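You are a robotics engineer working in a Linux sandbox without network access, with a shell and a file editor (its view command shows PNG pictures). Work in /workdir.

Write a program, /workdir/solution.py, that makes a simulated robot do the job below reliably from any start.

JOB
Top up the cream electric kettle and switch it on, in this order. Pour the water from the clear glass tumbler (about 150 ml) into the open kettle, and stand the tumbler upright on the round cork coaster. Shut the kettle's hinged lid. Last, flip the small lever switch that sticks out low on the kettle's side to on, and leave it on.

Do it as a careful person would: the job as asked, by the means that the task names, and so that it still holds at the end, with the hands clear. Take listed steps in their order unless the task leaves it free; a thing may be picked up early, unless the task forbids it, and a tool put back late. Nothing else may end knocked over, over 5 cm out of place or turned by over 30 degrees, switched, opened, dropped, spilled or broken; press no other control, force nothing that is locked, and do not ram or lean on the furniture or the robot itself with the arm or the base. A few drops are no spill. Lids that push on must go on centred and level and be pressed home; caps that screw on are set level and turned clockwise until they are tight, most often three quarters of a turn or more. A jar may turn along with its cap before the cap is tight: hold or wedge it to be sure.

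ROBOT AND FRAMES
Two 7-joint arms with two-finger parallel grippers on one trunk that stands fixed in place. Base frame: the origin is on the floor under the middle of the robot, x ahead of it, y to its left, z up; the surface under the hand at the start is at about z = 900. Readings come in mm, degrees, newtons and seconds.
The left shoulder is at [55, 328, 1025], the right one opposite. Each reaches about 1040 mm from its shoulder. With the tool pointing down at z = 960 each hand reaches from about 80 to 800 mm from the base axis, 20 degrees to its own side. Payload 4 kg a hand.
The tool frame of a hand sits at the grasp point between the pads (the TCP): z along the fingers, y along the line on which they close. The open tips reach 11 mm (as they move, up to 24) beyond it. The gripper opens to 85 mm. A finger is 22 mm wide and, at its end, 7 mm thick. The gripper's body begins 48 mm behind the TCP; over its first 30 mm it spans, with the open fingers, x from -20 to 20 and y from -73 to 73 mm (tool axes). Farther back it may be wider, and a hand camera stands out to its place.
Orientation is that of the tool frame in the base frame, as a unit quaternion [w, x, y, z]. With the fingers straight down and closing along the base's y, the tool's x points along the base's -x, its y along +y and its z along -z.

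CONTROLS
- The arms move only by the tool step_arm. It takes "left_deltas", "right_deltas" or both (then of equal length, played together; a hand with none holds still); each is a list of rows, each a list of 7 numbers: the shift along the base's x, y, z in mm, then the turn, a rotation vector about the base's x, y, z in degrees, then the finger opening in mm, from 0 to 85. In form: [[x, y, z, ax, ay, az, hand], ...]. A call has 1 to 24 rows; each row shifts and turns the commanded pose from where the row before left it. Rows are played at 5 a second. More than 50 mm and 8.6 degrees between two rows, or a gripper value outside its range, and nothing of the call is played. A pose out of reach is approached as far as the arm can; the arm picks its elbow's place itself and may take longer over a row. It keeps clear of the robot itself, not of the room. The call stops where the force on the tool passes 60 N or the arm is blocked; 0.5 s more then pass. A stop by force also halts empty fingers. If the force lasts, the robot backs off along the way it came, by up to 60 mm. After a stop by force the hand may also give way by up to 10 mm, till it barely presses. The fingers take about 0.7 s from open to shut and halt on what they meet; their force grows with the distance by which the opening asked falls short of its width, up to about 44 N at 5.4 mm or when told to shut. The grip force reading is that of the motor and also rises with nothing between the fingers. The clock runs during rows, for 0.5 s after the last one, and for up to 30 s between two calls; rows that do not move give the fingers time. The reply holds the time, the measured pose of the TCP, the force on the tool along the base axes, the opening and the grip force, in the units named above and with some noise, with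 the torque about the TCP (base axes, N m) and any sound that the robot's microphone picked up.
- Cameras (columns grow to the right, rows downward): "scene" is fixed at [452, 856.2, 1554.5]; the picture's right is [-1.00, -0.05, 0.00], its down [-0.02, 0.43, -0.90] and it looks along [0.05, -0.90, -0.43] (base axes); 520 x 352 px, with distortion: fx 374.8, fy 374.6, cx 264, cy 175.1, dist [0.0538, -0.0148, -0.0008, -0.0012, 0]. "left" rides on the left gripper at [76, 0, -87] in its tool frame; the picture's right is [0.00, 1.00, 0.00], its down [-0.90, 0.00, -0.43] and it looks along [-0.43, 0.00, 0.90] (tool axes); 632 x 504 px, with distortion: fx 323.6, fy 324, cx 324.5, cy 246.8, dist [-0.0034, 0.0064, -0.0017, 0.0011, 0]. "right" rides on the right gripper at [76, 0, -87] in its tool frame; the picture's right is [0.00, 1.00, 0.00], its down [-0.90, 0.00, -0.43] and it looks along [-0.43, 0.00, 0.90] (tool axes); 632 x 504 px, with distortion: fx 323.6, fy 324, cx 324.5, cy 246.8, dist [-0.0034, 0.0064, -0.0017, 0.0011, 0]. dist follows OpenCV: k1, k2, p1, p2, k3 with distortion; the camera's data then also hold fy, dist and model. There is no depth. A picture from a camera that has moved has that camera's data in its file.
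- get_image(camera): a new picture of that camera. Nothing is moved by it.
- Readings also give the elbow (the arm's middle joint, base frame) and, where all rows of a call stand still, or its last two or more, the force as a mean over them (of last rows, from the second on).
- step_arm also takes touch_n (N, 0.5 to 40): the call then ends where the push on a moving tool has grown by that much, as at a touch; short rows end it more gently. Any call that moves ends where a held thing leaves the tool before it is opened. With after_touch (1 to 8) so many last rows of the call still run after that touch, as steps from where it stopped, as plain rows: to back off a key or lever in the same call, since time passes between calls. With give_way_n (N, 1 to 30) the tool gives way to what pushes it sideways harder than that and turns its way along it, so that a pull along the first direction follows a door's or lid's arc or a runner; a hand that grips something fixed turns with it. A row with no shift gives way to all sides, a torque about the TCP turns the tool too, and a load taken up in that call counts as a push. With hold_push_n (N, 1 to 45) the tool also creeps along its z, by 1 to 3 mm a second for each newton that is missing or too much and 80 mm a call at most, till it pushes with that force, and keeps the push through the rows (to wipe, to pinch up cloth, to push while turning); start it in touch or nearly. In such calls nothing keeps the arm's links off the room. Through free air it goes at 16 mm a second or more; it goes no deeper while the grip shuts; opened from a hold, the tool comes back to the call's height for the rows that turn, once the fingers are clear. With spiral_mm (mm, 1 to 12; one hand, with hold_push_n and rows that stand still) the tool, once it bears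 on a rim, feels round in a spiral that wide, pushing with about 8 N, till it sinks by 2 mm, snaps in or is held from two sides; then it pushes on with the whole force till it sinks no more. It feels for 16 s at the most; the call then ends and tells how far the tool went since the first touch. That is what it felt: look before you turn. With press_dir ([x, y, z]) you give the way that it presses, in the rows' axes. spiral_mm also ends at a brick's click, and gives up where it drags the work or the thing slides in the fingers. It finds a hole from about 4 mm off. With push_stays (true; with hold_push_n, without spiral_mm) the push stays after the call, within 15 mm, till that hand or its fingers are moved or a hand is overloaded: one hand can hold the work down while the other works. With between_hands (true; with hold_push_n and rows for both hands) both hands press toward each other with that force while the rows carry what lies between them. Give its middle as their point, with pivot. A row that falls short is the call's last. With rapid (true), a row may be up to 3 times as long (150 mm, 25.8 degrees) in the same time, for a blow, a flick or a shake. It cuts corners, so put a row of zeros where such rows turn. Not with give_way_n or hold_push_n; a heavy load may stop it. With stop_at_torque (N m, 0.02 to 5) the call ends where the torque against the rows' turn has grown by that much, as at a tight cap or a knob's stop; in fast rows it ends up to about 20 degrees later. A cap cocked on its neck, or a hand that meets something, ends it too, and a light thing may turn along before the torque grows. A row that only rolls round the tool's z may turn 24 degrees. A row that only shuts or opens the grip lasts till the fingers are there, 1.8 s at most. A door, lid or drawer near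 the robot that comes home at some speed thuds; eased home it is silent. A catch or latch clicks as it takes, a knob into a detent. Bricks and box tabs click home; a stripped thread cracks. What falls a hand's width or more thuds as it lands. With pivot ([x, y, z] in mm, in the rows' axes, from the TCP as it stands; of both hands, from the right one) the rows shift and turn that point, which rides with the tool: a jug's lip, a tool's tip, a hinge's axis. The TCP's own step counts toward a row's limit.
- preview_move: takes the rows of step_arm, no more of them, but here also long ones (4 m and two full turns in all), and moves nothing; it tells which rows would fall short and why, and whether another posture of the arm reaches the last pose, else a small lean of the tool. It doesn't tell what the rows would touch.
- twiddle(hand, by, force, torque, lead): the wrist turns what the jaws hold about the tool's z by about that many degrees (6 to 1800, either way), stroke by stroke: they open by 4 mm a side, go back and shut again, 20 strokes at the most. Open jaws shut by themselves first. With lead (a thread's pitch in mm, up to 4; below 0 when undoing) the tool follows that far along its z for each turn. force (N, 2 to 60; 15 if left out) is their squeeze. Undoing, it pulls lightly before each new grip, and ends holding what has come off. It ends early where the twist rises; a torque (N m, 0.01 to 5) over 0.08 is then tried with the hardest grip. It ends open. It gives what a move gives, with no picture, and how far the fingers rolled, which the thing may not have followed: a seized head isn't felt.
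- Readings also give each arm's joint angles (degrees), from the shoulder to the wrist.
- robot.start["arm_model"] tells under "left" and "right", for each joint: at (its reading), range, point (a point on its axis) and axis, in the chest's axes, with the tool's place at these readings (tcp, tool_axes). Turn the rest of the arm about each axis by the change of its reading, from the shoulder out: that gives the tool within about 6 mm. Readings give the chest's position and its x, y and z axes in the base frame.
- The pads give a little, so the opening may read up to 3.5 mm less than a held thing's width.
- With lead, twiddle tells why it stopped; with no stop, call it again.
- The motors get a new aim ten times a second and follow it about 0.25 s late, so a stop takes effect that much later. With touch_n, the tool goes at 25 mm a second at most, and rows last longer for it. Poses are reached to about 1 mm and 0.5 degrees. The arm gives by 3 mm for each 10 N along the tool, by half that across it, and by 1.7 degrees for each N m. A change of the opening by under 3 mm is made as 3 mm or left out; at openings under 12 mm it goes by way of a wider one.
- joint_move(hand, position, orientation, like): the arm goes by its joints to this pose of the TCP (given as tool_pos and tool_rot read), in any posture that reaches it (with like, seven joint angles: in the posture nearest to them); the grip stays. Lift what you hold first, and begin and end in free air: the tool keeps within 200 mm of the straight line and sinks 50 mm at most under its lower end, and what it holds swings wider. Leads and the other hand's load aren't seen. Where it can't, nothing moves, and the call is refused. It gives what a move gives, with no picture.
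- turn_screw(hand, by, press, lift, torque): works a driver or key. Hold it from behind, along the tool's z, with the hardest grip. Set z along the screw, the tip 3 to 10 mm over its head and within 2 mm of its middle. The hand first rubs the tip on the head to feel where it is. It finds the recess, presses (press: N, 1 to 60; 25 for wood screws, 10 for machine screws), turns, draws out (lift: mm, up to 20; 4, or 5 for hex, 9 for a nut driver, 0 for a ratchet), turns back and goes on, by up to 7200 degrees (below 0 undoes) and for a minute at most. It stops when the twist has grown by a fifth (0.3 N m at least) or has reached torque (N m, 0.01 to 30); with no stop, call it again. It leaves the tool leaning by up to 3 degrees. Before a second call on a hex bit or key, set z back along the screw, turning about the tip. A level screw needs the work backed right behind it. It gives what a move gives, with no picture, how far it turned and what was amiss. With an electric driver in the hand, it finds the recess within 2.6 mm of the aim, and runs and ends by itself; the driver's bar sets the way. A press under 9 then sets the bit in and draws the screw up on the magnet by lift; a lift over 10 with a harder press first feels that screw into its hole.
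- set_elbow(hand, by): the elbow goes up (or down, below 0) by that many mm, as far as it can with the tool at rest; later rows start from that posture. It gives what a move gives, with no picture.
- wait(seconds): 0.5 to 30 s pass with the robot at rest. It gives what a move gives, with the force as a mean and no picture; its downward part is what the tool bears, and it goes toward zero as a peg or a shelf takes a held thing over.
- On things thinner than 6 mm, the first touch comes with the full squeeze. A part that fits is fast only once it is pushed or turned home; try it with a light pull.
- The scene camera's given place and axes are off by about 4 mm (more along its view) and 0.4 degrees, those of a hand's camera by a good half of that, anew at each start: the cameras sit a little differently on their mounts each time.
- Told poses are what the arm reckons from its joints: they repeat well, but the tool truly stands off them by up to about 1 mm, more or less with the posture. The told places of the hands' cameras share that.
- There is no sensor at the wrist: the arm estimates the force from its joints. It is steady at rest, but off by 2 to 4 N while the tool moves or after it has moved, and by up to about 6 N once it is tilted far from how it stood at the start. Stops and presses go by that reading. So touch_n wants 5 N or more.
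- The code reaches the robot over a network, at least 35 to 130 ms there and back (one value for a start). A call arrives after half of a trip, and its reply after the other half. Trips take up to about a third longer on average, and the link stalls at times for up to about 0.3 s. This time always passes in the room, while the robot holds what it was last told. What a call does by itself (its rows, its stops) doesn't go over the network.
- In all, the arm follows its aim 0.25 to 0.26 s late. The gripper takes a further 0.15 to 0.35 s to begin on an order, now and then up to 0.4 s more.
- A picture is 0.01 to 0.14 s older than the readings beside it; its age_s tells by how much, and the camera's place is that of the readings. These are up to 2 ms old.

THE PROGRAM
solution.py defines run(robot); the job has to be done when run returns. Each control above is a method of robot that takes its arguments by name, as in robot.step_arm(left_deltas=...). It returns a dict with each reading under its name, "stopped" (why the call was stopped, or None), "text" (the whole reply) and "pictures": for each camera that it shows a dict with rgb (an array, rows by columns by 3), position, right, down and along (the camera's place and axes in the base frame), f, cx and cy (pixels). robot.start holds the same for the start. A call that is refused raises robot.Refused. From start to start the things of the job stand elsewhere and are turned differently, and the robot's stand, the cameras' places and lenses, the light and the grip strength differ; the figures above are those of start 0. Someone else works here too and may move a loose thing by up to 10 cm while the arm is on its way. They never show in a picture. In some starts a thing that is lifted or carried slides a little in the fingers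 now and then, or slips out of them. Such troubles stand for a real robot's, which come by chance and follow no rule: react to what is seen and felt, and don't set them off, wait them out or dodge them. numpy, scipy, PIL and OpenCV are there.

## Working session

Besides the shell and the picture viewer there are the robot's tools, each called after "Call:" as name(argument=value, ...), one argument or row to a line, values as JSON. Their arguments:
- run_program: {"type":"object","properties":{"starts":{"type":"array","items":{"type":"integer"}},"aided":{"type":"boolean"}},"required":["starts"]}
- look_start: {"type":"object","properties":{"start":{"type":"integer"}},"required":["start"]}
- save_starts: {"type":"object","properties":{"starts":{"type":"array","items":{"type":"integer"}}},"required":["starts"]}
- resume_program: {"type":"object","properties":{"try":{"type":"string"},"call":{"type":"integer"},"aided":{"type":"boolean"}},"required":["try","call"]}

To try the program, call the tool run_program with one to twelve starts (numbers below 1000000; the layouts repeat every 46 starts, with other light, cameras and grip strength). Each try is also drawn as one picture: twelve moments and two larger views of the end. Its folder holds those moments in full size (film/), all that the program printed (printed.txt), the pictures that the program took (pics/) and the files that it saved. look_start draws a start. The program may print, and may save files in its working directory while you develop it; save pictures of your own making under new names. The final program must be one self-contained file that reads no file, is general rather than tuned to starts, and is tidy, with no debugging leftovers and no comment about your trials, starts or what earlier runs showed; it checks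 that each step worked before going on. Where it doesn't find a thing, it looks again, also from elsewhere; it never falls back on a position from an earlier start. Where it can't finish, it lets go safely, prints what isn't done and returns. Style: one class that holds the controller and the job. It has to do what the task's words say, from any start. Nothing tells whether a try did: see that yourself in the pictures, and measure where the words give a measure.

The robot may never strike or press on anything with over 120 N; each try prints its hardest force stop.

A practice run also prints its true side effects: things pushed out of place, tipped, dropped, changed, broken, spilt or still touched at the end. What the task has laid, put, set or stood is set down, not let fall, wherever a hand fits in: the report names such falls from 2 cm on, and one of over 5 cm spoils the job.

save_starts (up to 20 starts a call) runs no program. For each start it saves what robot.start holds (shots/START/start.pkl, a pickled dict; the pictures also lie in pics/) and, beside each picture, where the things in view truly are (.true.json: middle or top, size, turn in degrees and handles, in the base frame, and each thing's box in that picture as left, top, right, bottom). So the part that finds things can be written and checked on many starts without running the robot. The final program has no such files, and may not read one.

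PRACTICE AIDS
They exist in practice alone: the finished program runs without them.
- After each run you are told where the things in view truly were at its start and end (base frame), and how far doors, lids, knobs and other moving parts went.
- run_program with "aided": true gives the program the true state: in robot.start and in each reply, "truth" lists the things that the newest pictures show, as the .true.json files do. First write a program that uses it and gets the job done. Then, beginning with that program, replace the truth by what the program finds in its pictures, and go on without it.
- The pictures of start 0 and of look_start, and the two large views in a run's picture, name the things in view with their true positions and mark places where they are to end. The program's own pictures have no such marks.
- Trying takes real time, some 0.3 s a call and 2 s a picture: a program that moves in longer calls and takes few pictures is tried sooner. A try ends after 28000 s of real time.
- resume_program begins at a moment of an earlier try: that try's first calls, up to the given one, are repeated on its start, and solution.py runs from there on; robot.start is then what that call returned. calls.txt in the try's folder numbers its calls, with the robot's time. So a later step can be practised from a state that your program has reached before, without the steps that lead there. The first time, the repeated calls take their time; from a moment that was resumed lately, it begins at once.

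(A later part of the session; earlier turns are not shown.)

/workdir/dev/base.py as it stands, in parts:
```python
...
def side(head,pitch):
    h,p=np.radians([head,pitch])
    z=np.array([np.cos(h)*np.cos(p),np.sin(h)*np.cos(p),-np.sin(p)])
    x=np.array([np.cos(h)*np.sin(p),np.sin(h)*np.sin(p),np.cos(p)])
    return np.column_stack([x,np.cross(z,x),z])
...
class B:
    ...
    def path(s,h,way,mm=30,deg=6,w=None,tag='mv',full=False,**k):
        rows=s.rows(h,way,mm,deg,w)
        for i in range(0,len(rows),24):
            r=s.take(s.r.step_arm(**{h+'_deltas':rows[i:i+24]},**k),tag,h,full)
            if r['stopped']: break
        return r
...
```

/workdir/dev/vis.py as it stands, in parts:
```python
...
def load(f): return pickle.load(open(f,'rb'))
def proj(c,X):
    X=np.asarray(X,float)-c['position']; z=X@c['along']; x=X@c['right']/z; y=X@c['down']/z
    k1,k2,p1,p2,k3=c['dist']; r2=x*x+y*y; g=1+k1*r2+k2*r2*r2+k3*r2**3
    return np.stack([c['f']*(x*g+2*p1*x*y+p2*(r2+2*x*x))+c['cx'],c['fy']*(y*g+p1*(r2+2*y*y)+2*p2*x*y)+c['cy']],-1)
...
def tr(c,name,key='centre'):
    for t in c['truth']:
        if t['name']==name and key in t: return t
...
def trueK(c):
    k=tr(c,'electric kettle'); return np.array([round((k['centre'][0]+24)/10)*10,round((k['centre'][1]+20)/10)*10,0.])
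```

View /workdir/dev/m1.png

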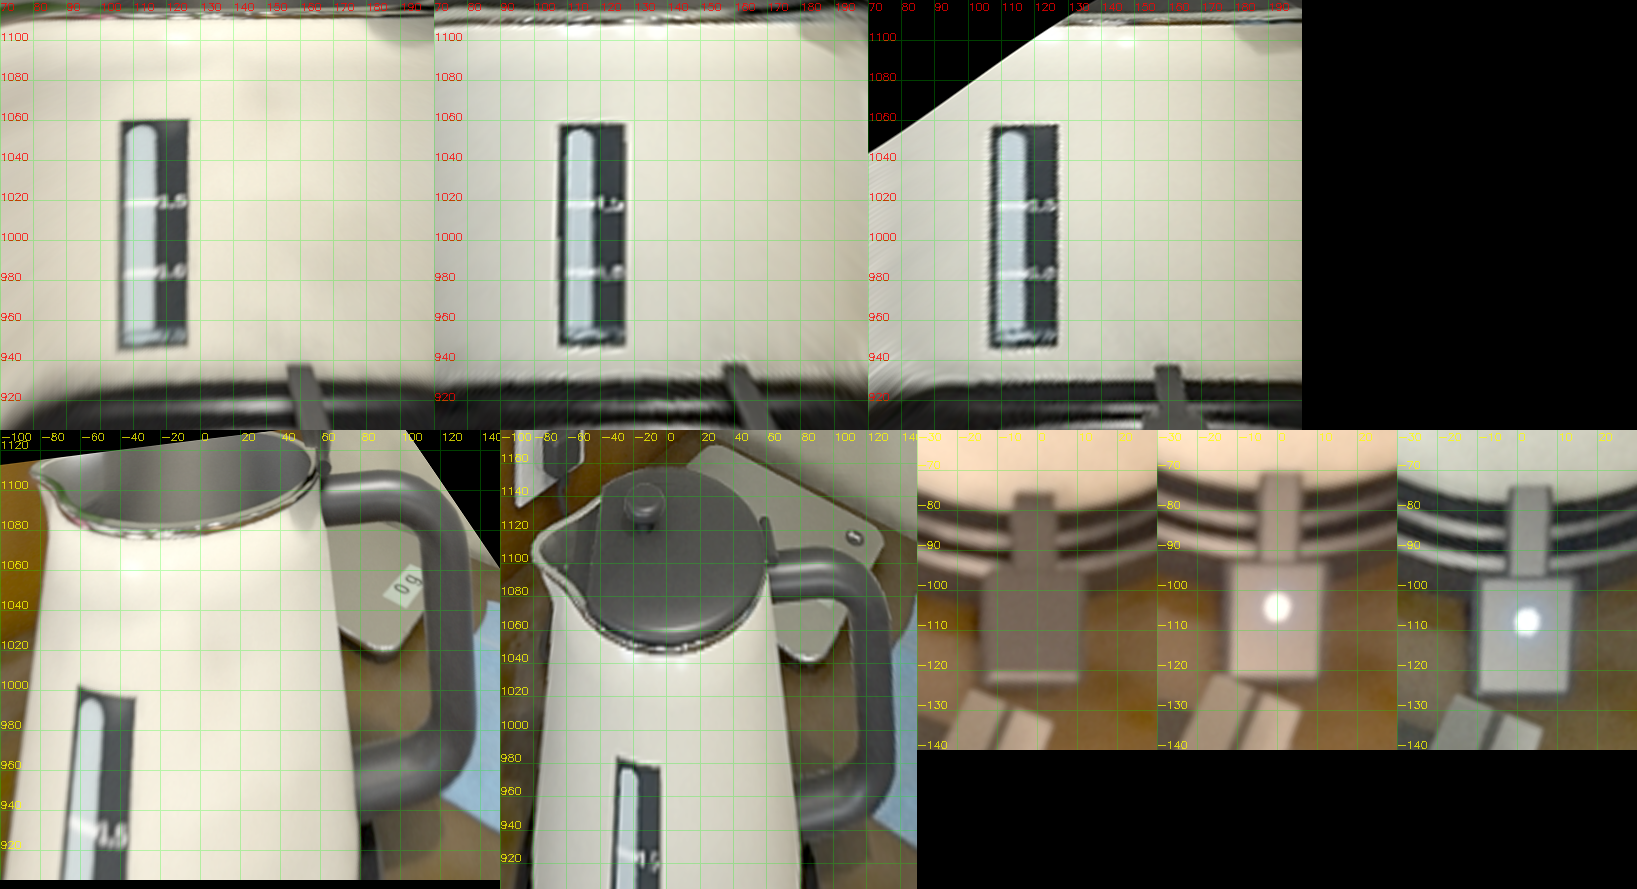

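```bash
cd /workdir && cat > dev/head.py <<'E'
"""Top up the kettle from the tumbler, stand the tumbler on its coaster, shut the lid and switch on.

The left arm does the work and its hand camera does the looking; the right arm is parked out of the way.
Things are found by fitting their known outlines to the pictures. Units are mm, degrees and newtons.
"""
import cv2
import numpy as np
from scipy.spatial.transform import Rotation

UP = np.array([0.0, 0.0, 1.0])
TABLE = 900.0
AREA_LOW, AREA_HIGH = np.array([160.0, -540.0]), np.array([760.0, 540.0])  # searched for the loose things

GLASS_HEIGHT, GLASS_RADIUS = 92.0, 39.0
COASTER_TOP, COASTER_RADIUS = TABLE + 6.0, 50.0

# The kettle. Angles run anticlockwise from the side that has the handle and the hinge.
MOUTH_Z, MOUTH_RADIUS, BODY_FOOT_Z, BODY_TAPER = TABLE + 212.0, 60.0, TABLE + 30.0, 0.099
HINGE_RADIUS, HINGE_Z, LID_OPEN = 62.0, TABLE + 215.0, 82.0
GAUGE_ANGLES, GAUGE_Z = (-113.0, -93.0), (TABLE + 47.0, TABLE + 158.0)
HANDLE_RADIUS, HANDLE_Z, HANDLE_HALF_WIDTH = 124.0, (TABLE + 80.0, TABLE + 175.0), 11.0
LEVER_ANGLE, PADDLE_RADII, PADDLE_HALF_WIDTH, PADDLE_Z = -60.0, (98.0, 125.0), 12.5, TABLE + 42.0
LAMP_RADIUS, LEVER_TRAVEL = 107.0, 10.0


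def unit(vectors):
    return vectors / np.linalg.norm(vectors, axis=-1, keepdims=True)


def bearing(degrees):
    """Level unit vectors at the given angles from the base's x."""
    angle = np.radians(degrees)
    return np.stack([np.cos(angle), np.sin(angle), np.zeros_like(angle)], axis=-1)


def bearing_of(vectors):
    return np.degrees(np.arctan2(vectors[..., 1], vectors[..., 0]))


def at_height(points, z):
    return np.asarray(points, float) @ np.eye(np.shape(points)[-1], 3) * [1, 1, 0] + UP * z


def turn(axis, degrees):
    return Rotation.from_rotvec(unit(np.asarray(axis, float)) * degrees, degrees=True).as_matrix()


def pointing(heading, pitch):
    """Tool axes with the fingers along a heading, pitched down, closing level, the camera on top."""
    along = bearing(heading) * np.cos(np.radians(pitch)) - UP * np.sin(np.radians(pitch))
    across = bearing(heading - 90.0)
    return np.column_stack([np.cross(across, along), across, along])


def maximise(score, low, high, count=3000):
    """Best point in a box and its score: a broad random sweep, then ever finer ones round the best."""
    low, high = np.asarray(low, float), np.asarray(high, float)
    random = np.random.default_rng(0)
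    points = random.uniform(low, high, (count, len(low)))
    spread = (high - low) / count ** (1.0 / len(low))
    for _ in range(8):
        best = points[np.argsort(-score(points))[:10]]
        near = np.repeat(best, 40, axis=0) + random.normal(size=(400, len(low))) * spread
        points, spread = np.vstack([best, np.clip(near, low, high)]), spread * 0.62
    scores = score(points)
    return points[np.argmax(scores)], float(np.max(scores))


class KettleJob:
E
cat > dev/vision.py <<'E'
    # ---------------------------------------------------------------- pictures

    @staticmethod
    def prepared(picture):
        """A picture with its smoothed log colours, in which differences don't depend on the exposure."""
        smooth = cv2.GaussianBlur(picture["rgb"].astype(np.float32), (0, 0), 0.7)
        return dict(picture, log=np.log(smooth + 10.0))

    @staticmethod
    def sample(view, points):
        """Log colours at which points of the base frame show; NaN where they are out of the picture."""
        axes = np.array([view["right"], view["down"], view["along"]], np.float32)
        local = (points - view["position"]).astype(np.float32) @ axes.T
        depth = np.maximum(local[..., 2], 1.0)
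        x, y = np.clip(local[..., 0] / depth, -1.5, 1.5), np.clip(local[..., 1] / depth, -1.5, 1.5)
        k1, k2, p1, p2, k3 = (float(k) for k in view.get("dist", np.zeros(5)))
        r2 = x * x + y * y
        gain = 1 + r2 * (k1 + r2 * (k2 + r2 * k3))
        u = float(view["f"]) * (x * gain + 2 * p1 * x * y + p2 * (r2 + 2 * x * x)) + float(view["cx"])
        v = float(view.get("fy", view["f"])) * (y * gain + p1 * (r2 + 2 * y * y) + 2 * p2 * x * y) + float(view["cy"])
        flat = (-1, u.shape[-1])
        colours = cv2.remap(view["log"], u.reshape(flat), v.reshape(flat), cv2.INTER_LINEAR, borderValue=(np.nan,) * 3)
        return colours.reshape(points.shape)

    @staticmethod
    def sideways(view, points, tangents):
        """Unit steps that cross an outline squarely as the camera sees it."""
        return unit(np.cross(tangents, points - view["position"]))

    @staticmethod
    def squash(contrast, scale):
        """Contrast brought into -1..1, so that no single bright spot decides; unseen points count as 0."""
        return np.nan_to_num(np.tanh(contrast / scale))

    def top_view(self, view, z):
        """The searched area as if seen from straight above, sharp at height z, at one pixel to the mm."""
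        grid = np.stack(np.meshgrid(*map(np.arange, AREA_LOW, AREA_HIGH), indexing="ij"), axis=-1)
        return self.sample(view, at_height(grid, z))

    @staticmethod
    def round_every_pixel(image, radii, response):
        """For each pixel as a centre, the mean all round it of response(the image at each radius)."""
        total, directions = 0.0, bearing(np.arange(0.0, 360.0, 10.0))
        for dx, dy, _ in directions:
            shifts = [np.float32([[1, 0, -radius * dy], [0, 1, -radius * dx]]) for radius in radii]
            total += response(*(cv2.warpAffine(image, shift, image.shape[::-1], borderValue=np.nan) for shift in shifts))
        return total / len(directions)

    @staticmethod
    def peaks(scores, count=4):
        """The places of the highest separate peaks of a map of the searched area."""
        rows, columns = np.nonzero(scores == cv2.dilate(scores, np.ones((25, 25), np.uint8)))
        best = np.argsort(-scores[rows, columns])[:count]
        return AREA_LOW + np.column_stack([rows[best], columns[best]])

    # ---------------------------------------------------------------- the tumbler in a picture

    def dark_line(self, inner, middle, outer):
        return np.maximum(self.squash(np.minimum(inner, outer) - middle, 0.12), 0.0)

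    def rim_score(self, view, centres, axes):
        """How well circles of the tumbler's size, given by centre and axis, lie on a thin dark line."""
        first = unit(np.cross(axes, view["right"]))
        angles = np.radians(np.arange(0.0, 360.0, 7.5))[:, None]
        spokes = np.cos(angles) * first[..., None, :] + np.sin(angles) * np.cross(axes, first)[..., None, :]
        points = centres[:, None] + GLASS_RADIUS * spokes
        half_width = 1.7 + np.linalg.norm(centres[0] - view["position"]) / 300.0
        step = half_width * self.sideways(view, points, np.cross(axes[..., None, :], spokes))
        bands = [self.sample(view, points + side * step) @ np.float32([0.6, 0.4, 0.0]) for side in (-1, 0, 1)]
        return self.dark_line(*bands).mean(axis=1)

    def fit_standing_glass(self, view, near, reach, floor):
        """The foot of an upright tumbler within reach of a place, and its score."""
        foot, score = maximise(
            lambda feet: self.rim_score(view, feet + UP * GLASS_HEIGHT, UP),
            at_height(near[:2] - reach, floor - 2.0), at_height(near[:2] + reach, floor + 2.0), 500 + 8 * int(reach) ** 2 // 3)
        return at_height(foot, floor), score

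    def spot_glass(self, view):
        """The foot of the likeliest tumbler anywhere in the picture, and its score."""
        image = self.top_view(view, TABLE + GLASS_HEIGHT) @ np.float32([0.6, 0.4, 0.0])
        scores = self.round_every_pixel(image, GLASS_RADIUS + np.array([-3.0, 0.0, 3.0]), self.dark_line)
        return max((self.fit_standing_glass(view, peak, 4.0, TABLE) for peak in self.peaks(scores)), key=lambda fit: fit[1])

    def fit_held_glass(self, view, position, axes):
        """The middle of the held tumbler's rim and its axis, both in the tool frame, and the score."""
        def in_tool(guesses):
            height, ahead, aside, lean = guesses.T
            pitch = np.radians(GRASP_PITCH + lean)
            axis = np.column_stack([np.cos(pitch), np.zeros_like(pitch), -np.sin(pitch)])
            forward = np.cross(axis, [0.0, 1.0, 0.0])
            return height[:, None] * axis + ahead[:, None] * forward + aside[:, None] * [0.0, 1.0, 0.0], axis

        def score(guesses):
            rims, axis = in_tool(guesses)
            return self.rim_score(view, position + rims @ axes.T, axis @ axes.T)

        guess, best = maximise(score, [2.0, -22.0, -2.5, -25.0], [72.0, 22.0, 2.5, 25.0], 16000)
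        rim, axis = in_tool(guess[None])
        return rim[0], axis[0], best

    # ---------------------------------------------------------------- the coaster in a picture

    def fit_coaster(self, view, near, reach):
        """The middle of a bright, warm, speckled disc of the coaster's size near a place, and its score."""
        spokes = bearing(np.arange(0.0, 360.0, 7.5))

        def outline(middles):
            middles = at_height(middles, COASTER_TOP - 1.0)[:, None]
            inner, outer = (self.sample(view, middles + spokes * (COASTER_RADIUS + side))[..., 0] for side in (-2.5, 2.5))
            return self.squash(inner - outer, 0.6).mean(axis=1)

        middle, score = maximise(outline, near[:2] - reach, near[:2] + reach, 400 + int(reach) ** 2 // 2)
        middle = at_height(middle, COASTER_TOP)
        face = middle + np.arange(8.0, 44.0, 3.0)[:, None, None] * spokes
        colours = self.sample(view, face)
        speckle = np.abs(colours - self.sample(view, face + [3.0, 2.0, 0.0]))[..., 2]
        warm = np.median(np.nan_to_num(colours[..., 0] - colours[..., 2]))
        self.dbg = (round(score, 2), round(float(warm), 2), round(float(np.median(np.nan_to_num(speckle))), 3))
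        return middle, score * min(1.0, max(warm, 0.0) / 0.25) * min(1.0, np.median(np.nan_to_num(speckle)) / 0.03)

    def spot_coaster(self, view):
        """The middle of the likeliest coaster anywhere in the picture, and its score."""
        image = np.ascontiguousarray(self.top_view(view, COASTER_TOP)[..., 0])
        scores = self.round_every_pixel(image, COASTER_RADIUS + np.array([-3.0, 3.0]),
                                        lambda inner, outer: self.squash(inner - outer, 0.6))
        return max((self.fit_coaster(view, peak, 4.0) for peak in self.peaks(scores, 6)), key=lambda fit: fit[1])

    # ---------------------------------------------------------------- the kettle in a picture

    @staticmethod
    def on_body(places, angles, heights, outward=0.0):
        """Points on the wall of kettles that stand at the given places."""
        heights = np.broadcast_to(heights, np.broadcast_shapes(np.shape(angles), np.shape(heights)))[..., None]
        radii = MOUTH_RADIUS + BODY_TAPER * (MOUTH_Z - heights) + outward
        return at_height(places[:, :2], 0.0)[:, None] + bearing(angles) * radii + UP * heights

    def lighter(self, view, light, dark):
        """For each guess, how much lighter the picture is at the first points than at the second."""
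        return self.squash((self.sample(view, light) - self.sample(view, dark))[..., :2].mean(axis=-1), 0.8)

    def body_score(self, view, places, gap):
        """How well the cream body's foot, rim and flanks show at the places, probed at a gap either side."""
        to_camera = view["position"] - at_height(places[:, :2], 0.0)
        facing = bearing_of(to_camera)[:, None]
        front = facing + np.linspace(-55.0, 55.0, 16)
        foot = self.lighter(view, self.on_body(places, front, BODY_FOOT_Z + 2.0 * gap),
                            self.on_body(places, front, BODY_FOOT_Z - gap, 0.5 * gap))
        rim = self.lighter(view, self.on_body(places, front, MOUTH_Z - 5.0 - 1.5 * gap),
                           self.on_body(places, front, MOUTH_Z, -4.0 - gap))
        heights = np.tile(np.linspace(BODY_FOOT_Z + 15.0, MOUTH_Z - 25.0, 10), 2)
        apex_radius = MOUTH_RADIUS + BODY_TAPER * (MOUTH_Z - view["position"][2])
        graze = np.degrees(np.arccos(np.clip(apex_radius / np.hypot(*to_camera.T[:2]), -1.0, 1.0)))
        edges = facing + graze[:, None] * np.repeat([-1.0, 1.0], 10)
        flanks = self.lighter(view, self.on_body(places, edges, heights, -gap), self.on_body(places, edges, heights, gap))
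        return np.hstack([foot, rim, flanks]).mean(axis=1)

    def heading_score(self, view, poses):
        """How well the dark gauge window and the handle show for guesses of x, y and the handle's bearing."""
        yaws = poses[:, 2:]
        heights = np.linspace(GAUGE_Z[0] + 5.0, GAUGE_Z[1] - 5.0, 10)
        gauge = 0.0
        for angle, inward in zip(GAUGE_ANGLES, (1.0, -1.5)):
            light, dark = (self.on_body(poses, yaws + angle + side * inward, heights) for side in (-2.0, 1.0))
            faces_camera = np.sum((view["position"] - dark) * bearing(yaws + angle), axis=-1) > 20.0
            gauge += (self.lighter(view, light, dark) * faces_camera).mean(axis=1)
        spine = (at_height(poses[:, :2], 0.0)[:, None] + HANDLE_RADIUS * bearing(yaws)
                 + UP * np.linspace(*HANDLE_Z, 8)[:, None])
        across = self.sideways(view, spine, UP)
        handle = sum(self.lighter(view, spine + side * (HANDLE_HALF_WIDTH + 4.0) * across,
                                  spine + side * (HANDLE_HALF_WIDTH - 3.0) * across).mean(axis=1) for side in (-1, 1))
        return (2.0 * gauge + handle) / 6.0

    def fit_kettle(self, view, low, high):
        """The kettle's axis within a box, its handle's bearing, and the scores of the two."""
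        place, _ = maximise(lambda places: self.body_score(view, places, 7.0), low, high, 12000)
        place, body = maximise(lambda places: self.body_score(view, places, 2.5), place - 10.0, place + 10.0, 400)
        yaw, heading = maximise(lambda yaws: self.heading_score(view, np.hstack([np.tile(place, (len(yaws), 1)), yaws])),
                                [-180.0], [180.0], 1000)
        return at_height(place, 0.0), float(yaw[0]), body, heading
E
cat > dev/t8.py <<'E'
import sys,glob,json,time; sys.path.insert(0,'dev')
from vis import load,tr,trueK,proj
import pickle
exec(open('dev/head.py').read()+open('dev/vision.py').read()); GRASP_PITCH=17.
np.set_printoptions(precision=1,suppress=True,linewidth=200)
J=KettleJob()
def pose(c):
    s=c['state']; w,x,y,z=s['left_tool_rot']; return np.array(s['left_tool_pos']),Rotation.from_quat([x,y,z,w]).as_matrix()
what=sys.argv[1]
for s in (13,33,7,4,20,26):
    d=f'runs/007_start{s}/'; out=f'{s}: '
    t0=time.time()
    if what=='glass':
      for n in ('v1','v2','k','b0','c0','e0','n'):
        c=load(d+n+'_left.pkl'); v=J.prepared(c); T=np.array(tr(c,'tumbler')['centre']); p,sc=J.spot_glass(v); e=(p-T)[:2]
        out+=f'{n} {e if np.abs(e).max()<20 else "MISS"} {sc:.2f} | '
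    if what=='coaster':
      for n in ('v1','v2','k','b0','j','l0','m0','n'):
        c=load(d+n+'_left.pkl'); v=J.prepared(c); T=np.array(tr(c,'coaster','top')['top']) if tr(c,'coaster','top') else np.array(tr(c,'coaster')['centre']); p,sc=J.spot_coaster(v); e=(p-T)[:2]; J.fit_coaster(v,p,1.)
        out+=f'{n} {e if np.abs(e).max()<20 else "MISS"} {sc:.2f} {J.dbg}| '
    if what=='kettle':
      for n in ('v1','v2','k','h0','h','j','s','t'):
        c=load(d+n+'_left.pkl'); v=J.prepared(c); K=trueK(c); p,y,b,h=J.fit_kettle(v,[450,-500],[1000,500]); e=(p-K)[:2]
        out+=f'{n} {e if np.abs(e).max()<20 else "MISS"} {y+140:.1f} {b:.2f} {h:.2f}| '
    if what=='held' and s!=13:
      for n in ('f0','g0','h0','h','i','p35','p79','p118','j','l0','m0','c0','k'):
        c=load(d+n+'_left.pkl'); v=J.prepared(c); p,R=pose(c); rim,ax,sc=J.fit_held_glass(v,p,R); T=np.array(tr(c,'tumbler')['centre'])
        out+=f'{n} {rim-46*ax-R.T@(T-p) if sc>.3 else ""} {np.degrees(np.arctan2(-ax[2],ax[0]))-17:.0f} {sc:.2f}| '
    print(out,round(time.time()-t0))
E
python3 dev/t8.py glass; python3 dev/t8.py kettle;  python3 dev/t8.py coaster; python3 dev/t8.py held
```

```text
13: v1 [-1.   2.4] 0.65 | v2 [-2.6  1.2] 0.47 | k [-0.2  1.6] 0.49 | b0 [-0.7 -0.4] 0.61 | c0 [-0.8 -1.2] 0.60 | e0 [ 0.2 -1.5] 0.62 | n [-0.9  1.9] 0.37 |  4
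33: v1 MISS 0.42 | v2 [0.  1.4] 0.52 | k [0.2 1.3] 0.47 | b0 [-0.5  2. ] 0.55 | c0 [1. 1.] 0.66 | e0 [-0.5  1.3] 0.60 | n [ 0.8 -1.3] 0.66 |  4
7: v1 MISS 0.43 | v2 [-1.2 -0.6] 0.37 | k MISS 0.28 | b0 [-2.2  2.6] 0.49 | c0 [-1.2  1.5] 0.59 | e0 [-0.4  1.7] 0.51 | n [-2.1 -2.7] 0.60 |  4
4: v1 [ 0.5 -2.9] 0.62 | v2 [ 0.8 -3.2] 0.29 | k MISS 0.27 | b0 [ 1.2 -0.6] 0.55 | c0 [ 1.5 -0.3] 0.65 | e0 [1.9 0.1] 0.61 | n [ 2.1 -5.3] 0.52 |  6
20: v1 [-1.5 -4.9] 0.42 | v2 [-2.9 -0.7] 0.56 | k [-3.1 -2.5] 0.48 | b0 [-1.3 -3. ] 0.64 | c0 [-3.2  1. ] 0.73 | e0 [-1.6 -0.5] 0.58 | n [-0.6 -4.5] 0.61 |  5
26: v1 [-0.  -4.3] 0.46 | v2 [ 0.9 -4.7] 0.31 | k MISS 0.35 | b0 [ 0.4 -0.9] 0.37 | c0 [-0.   0.6] 0.70 | e0 [-0.5 -1.6] 0.51 | n [-1.2 -6. ] 0.49 |  5
13: v1 [1.8 1.9] 1.8 0.40 0.43| v2 [-2.7  0.8] -2.7 0.48 0.47| k [0.7 1.4] 0.9 0.77 0.61| h0 [0.5 0.4] 0.8 0.81 0.72| h [1.9 0.4] 2.3 0.85 0.69| j [2.1 0.3] 2.5 0.84 0.66| s [0.7 2.2] 1.1 0.81 0.61| t [-0.9  0.6] 0.5 0.53 0.69|  3
33: v1 MISS 152.2 0.25 0.09| v2 [-1.2  1.3] 0.3 0.72 0.66| k [0.5 1.5] 1.2 0.85 0.70| h0 [ 1.6 -1.2] 0.9 0.68 0.49| h [ 12.7 -17.8] -8.9 0.30 0.36| j [1.6 0. ] 1.8 0.43 0.49| s [0.2 1.9] 1.2 0.85 0.71| t [1.9 0.3] -0.5 0.56 0.77|  3
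7: v1 [2.6 1. ] 1.9 0.42 0.45| v2 [-0.4  0.9] -2.4 0.48 0.47| k [0.8 1.5] 0.9 0.80 0.62| h0 [ 9.  -1.1] 254.9 0.57 0.15| h [  9.1 -18.1] 3.3 0.23 0.36| j [ 4.4 -1.3] 294.7 0.44 0.17| s [-0.2  0.4] 0.6 0.83 0.62| t [-0.9  0.6] 0.0 0.53 0.74|  3
4: v1 [ 2.6 -0.8] 2.4 0.40 0.33| v2 [ 2.6 -4.2] -2.8 0.43 0.41| k [ 4.8 -1.2] 0.2 0.70 0.51| h0 MISS 304.7 0.50 0.13| h MISS -5.9 0.26 0.17| j [ 6.1 -2.1] -1.9 0.44 0.22| s [ 2.9 -0.5] 0.4 0.77 0.51| t [ 2.5 -0.4] -0.2 0.51 0.66|  3
20: v1 MISS 12.2 0.21 0.15| v2 [-3.2 -1.9] -2.0 0.43 0.47| k [ 0.8 -3.4] 0.1 0.76 0.57| h0 [ 6.7 -3.5] 2.3 0.57 0.20| h MISS 2.2 0.29 0.24| j [ 4.9 -4.3] 5.5 0.55 0.45| s [-0.8 -2.1] 0.6 0.82 0.58| t [-2.1 -1.3] -0.8 0.54 0.76|  2
26: v1 [ 7.7 -7.3] 2.1 0.34 0.28| v2 [ 5.2 -5.7] -2.1 0.52 0.56| k [ 3.5 -3.7] 0.6 0.74 0.63| h0 [11.5 -6.3] 8.4 0.53 0.29| h MISS -5.0 0.29 0.21| j [ 7.7 -4.6] 2.5 0.52 0.20| s [ 1.4 -2. ] 0.9 0.79 0.64| t [-0.6 -1. ] -1.1 0.53 0.78|  2
13: v1 [ 0.7 -0.8] 0.80 (0.8, 0.45, 0.047)| v2 [-0.4 -1.6] 0.63 (0.63, 0.52, 0.06)| k MISS 0.49 (0.76, 0.18, 0.027)| b0 MISS 0.27 (0.4, 0.22, 0.024)| j MISS 0.17 (0.23, 0.19, 0.036)| l0 [-1.6 -1.1] 0.81 (0.81, 0.61, 0.075)| m0 MISS 0.06 (0.21, 0.08, 0.028)| n [-3.3 -0.5] 0.38 (0.38, 0.34, 0.04)|  4
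33: v1 [0.4 2. ] 0.90 (0.9, 0.62, 0.072)| v2 [0.9 0.2] 0.84 (0.84, 0.63, 0.079)| k MISS 0.53 (0.84, 0.16, 0.039)| b0 MISS 0.25 (0.25, 0.59, 0.067)| j MISS 0.26 (0.26, 0.63, 0.047)| l0 [ 2.6 -2.3] 0.42 (0.42, 0.57, 0.089)| m0 [ 0.9 -6.7] 0.43 (0.44, 0.56, 0.123)| n [-0.   2.1] 0.77 (0.77, 0.6, 0.11)|  4
7: v1 [-0.3 -0.6] 0.87 (0.87, 0.62, 0.052)| v2 [-0.8 -1.1] 0.62 (0.62, 0.62, 0.06)| k MISS 0.45 (0.78, 0.15, 0.033)| b0 [-1.5  0.3] 0.89 (0.89, 0.63, 0.062)| j MISS 0.21 (0.21, 0.35, 0.099)| l0 [-2.8 -7.3] 0.34 (0.34, 0.52, 0.087)| m0 [-1.5 -2. ] 0.39 (0.39, 0.53, 0.12)| n [-0.9  1.6] 0.78 (0.78, 0.59, 0.098)|  4
4: v1 [ 2.3 -2.2] 0.83 (0.83, 0.89, 0.04)| v2 MISS 0.30 (0.43, 0.44, 0.021)| k MISS 0.77 (0.77, 0.57, 0.038)| b0 MISS 0.25 (0.25, 0.56, 0.1)| j MISS 0.15 (0.15, 0.46, 0.162)| l0 [0.5 4.1] 0.31 (0.31, 0.89, 0.07)| m0 [ 12.2 -17.8] 0.38 (0.38, 0.85, 0.102)| n [ 1.9 -1.2] 0.58 (0.58, 0.91, 0.076)|  4
20: v1 [-1.4 -3.1] 0.83 (0.83, 0.58, 0.054)| v2 [-2.5 -1.2] 0.50 (0.5, 0.53, 0.035)| k MISS 0.62 (0.94, 0.16, 0.031)| b0 MISS 0.27 (0.27, 0.54, 0.033)| j MISS 0.04 (0.17, 0.08, 0.023)| l0 [-0.7 -5.9] 0.44 (0.44, 0.55, 0.078)| m0 [  7.1 -10.8] 0.39 (0.39, 0.54, 0.12)| n [-2.  -1.8] 0.66 (0.66, 0.57, 0.095)|  5
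26: v1 [ 0.  -6.3] 0.68 (0.68, 0.63, 0.066)| v2 [ 1.  -2.6] 0.55 (0.55, 0.6, 0.06)| k MISS 0.59 (0.76, 0.2, 0.032)| b0 MISS 0.35 (0.35, 0.41, 0.163)| j MISS 0.21 (0.22, 0.24, 0.123)| l0 [ -2.6 -10.5] 0.35 (0.35, 0.54, 0.094)| m0 [ 2.4 -5.4] 0.49 (0.49, 0.59, 0.109)| n [ -4.4 -14.3] 0.52 (0.52, 0.6, 0.075)|  6
13:  0
33: f0 [-3.2 -1.1  3.9] 3 0.74| g0 [-2.5 -1.4  2.2] 2 0.91| h0 [-2.6 -1.5  1.3] 1 0.71| h [-2.6 -1.9  2.6] 1 0.54| i [-3.  -1.7  3.8] 2 0.84| p35 [-4.  -1.7  3.7] 2 0.59| p79 [-3.3 -1.3  2.8] 2 0.71| p118 [-2.7 -1.3  2. ] 0 0.95| j [-2.3 -1.8  3.8] 3 0.57| l0 [-3.2 -1.4  2.7] 3 0.57| m0 [-3.1 -1.2  2.7] 2 0.74| c0  -25 0.24| k [ 134.  -338.2 -418.4] -0 0.33|  6
7: f0 [-1.   1.   0.3] 2 0.55| g0 [ 0.2  1.2 -0.4] 2 0.62| h0 [ 0.6  0.4 -0.1] 2 0.85| h [-0.1  1.3  2.2] 4 0.57| i [-0.5  0.9  1.7] 3 0.80| p35 [-1.9  0.9  3.2] 4 0.47| p79 [-3.9 -2.9  9.7] 7 0.60| p118 [ 0.4  1.4 -0. ] 2 0.95| j [0.3 0.1 3.7] 5 0.59| l0 [-0.   1.9  1.9] 4 0.55| m0 [-0.3  0.3 -0.5] 1 0.58| c0  -25 0.24| k [ 423.  -161.5  -39.1] -23 0.35|  6
4: f0 [ 2.2 -1.   2.7] 3 0.73| g0 [ 1.5 -1.5  1.4] 2 0.67| h0 [ 1.9 -1.6  2.4] 2 0.83| h [ 2.8 -1.4  6.8] 7 0.56| i [ 2.4 -1.9  4.1] 3 0.70| p35 [ 1.3 -1.4  1.4] 2 0.47| p79 [ 1.  -1.6  6.1] 5 0.55| p118 [ 2.3 -0.5  0.8] 1 0.91| j [4.4 0.5 0.3] 2 0.56| l0 [ 2.5 -1.9  6. ] 6 0.54| m0 [ 2.  -2.5  3.6] 4 0.55| c0 [ 50.3   1.1 -84.9] -19 0.32| k [ 261.8 -199.5 -263.3] -7 0.34|  6
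20: f0 [ 1.6  0.8 -3. ] 2 0.82| g0 [ 2.1  1.  -1.2] 2 0.72| h0 [ 3.   0.7 -1.3] 3 0.82| h [-37.7   1.4  15.9] 2 0.57| i [ 0.7  2.1 -0.6] 2 0.75| p35 [2.2 2.8 4. ] 7 0.53| p79 [ 3.7  4.2 -3.1] 1 0.61| p118 [ 4.1  1.9 -1.8] 1 0.92| j [-0.4 -0.3 -1.1] 1 0.52| l0 [ 4.4  2.6 -3.6] 2 0.54| m0 [ 2.4  0.6 -1.6] 3 0.57| c0 [ 40.2  -1.3 -94. ] 10 0.35| k [ 213.6 -170.4 -312.6] 5 0.40|  6
26: f0 [ 2.7 -0.3 -0.9] 2 0.57| g0 [2.9 0.5 0.7] 4 0.68| h0 [ 2.2 -0.1 -1.5] 1 0.83| h [ 3.9  2.1 -0.2] 4 0.58| i [ 1.2  1.3 -0.6] 2 0.76| p35 [5.3 0.9 6.3] 10 0.51| p79 [ 5.6  0.  -2.1] 1 0.70| p118 [ 5.1 -1.5 -2.4] 1 0.97| j [ 3.2  1.7 -3.8] -1 0.51| l0 [ 1.9 -0.8  0.4] 1 0.57| m0 [ 2.8 -1.2  1.1] 2 0.59| c0  -16 0.23| k [ 352.3 -272.8 -134.3] 14 0.34|  7
```

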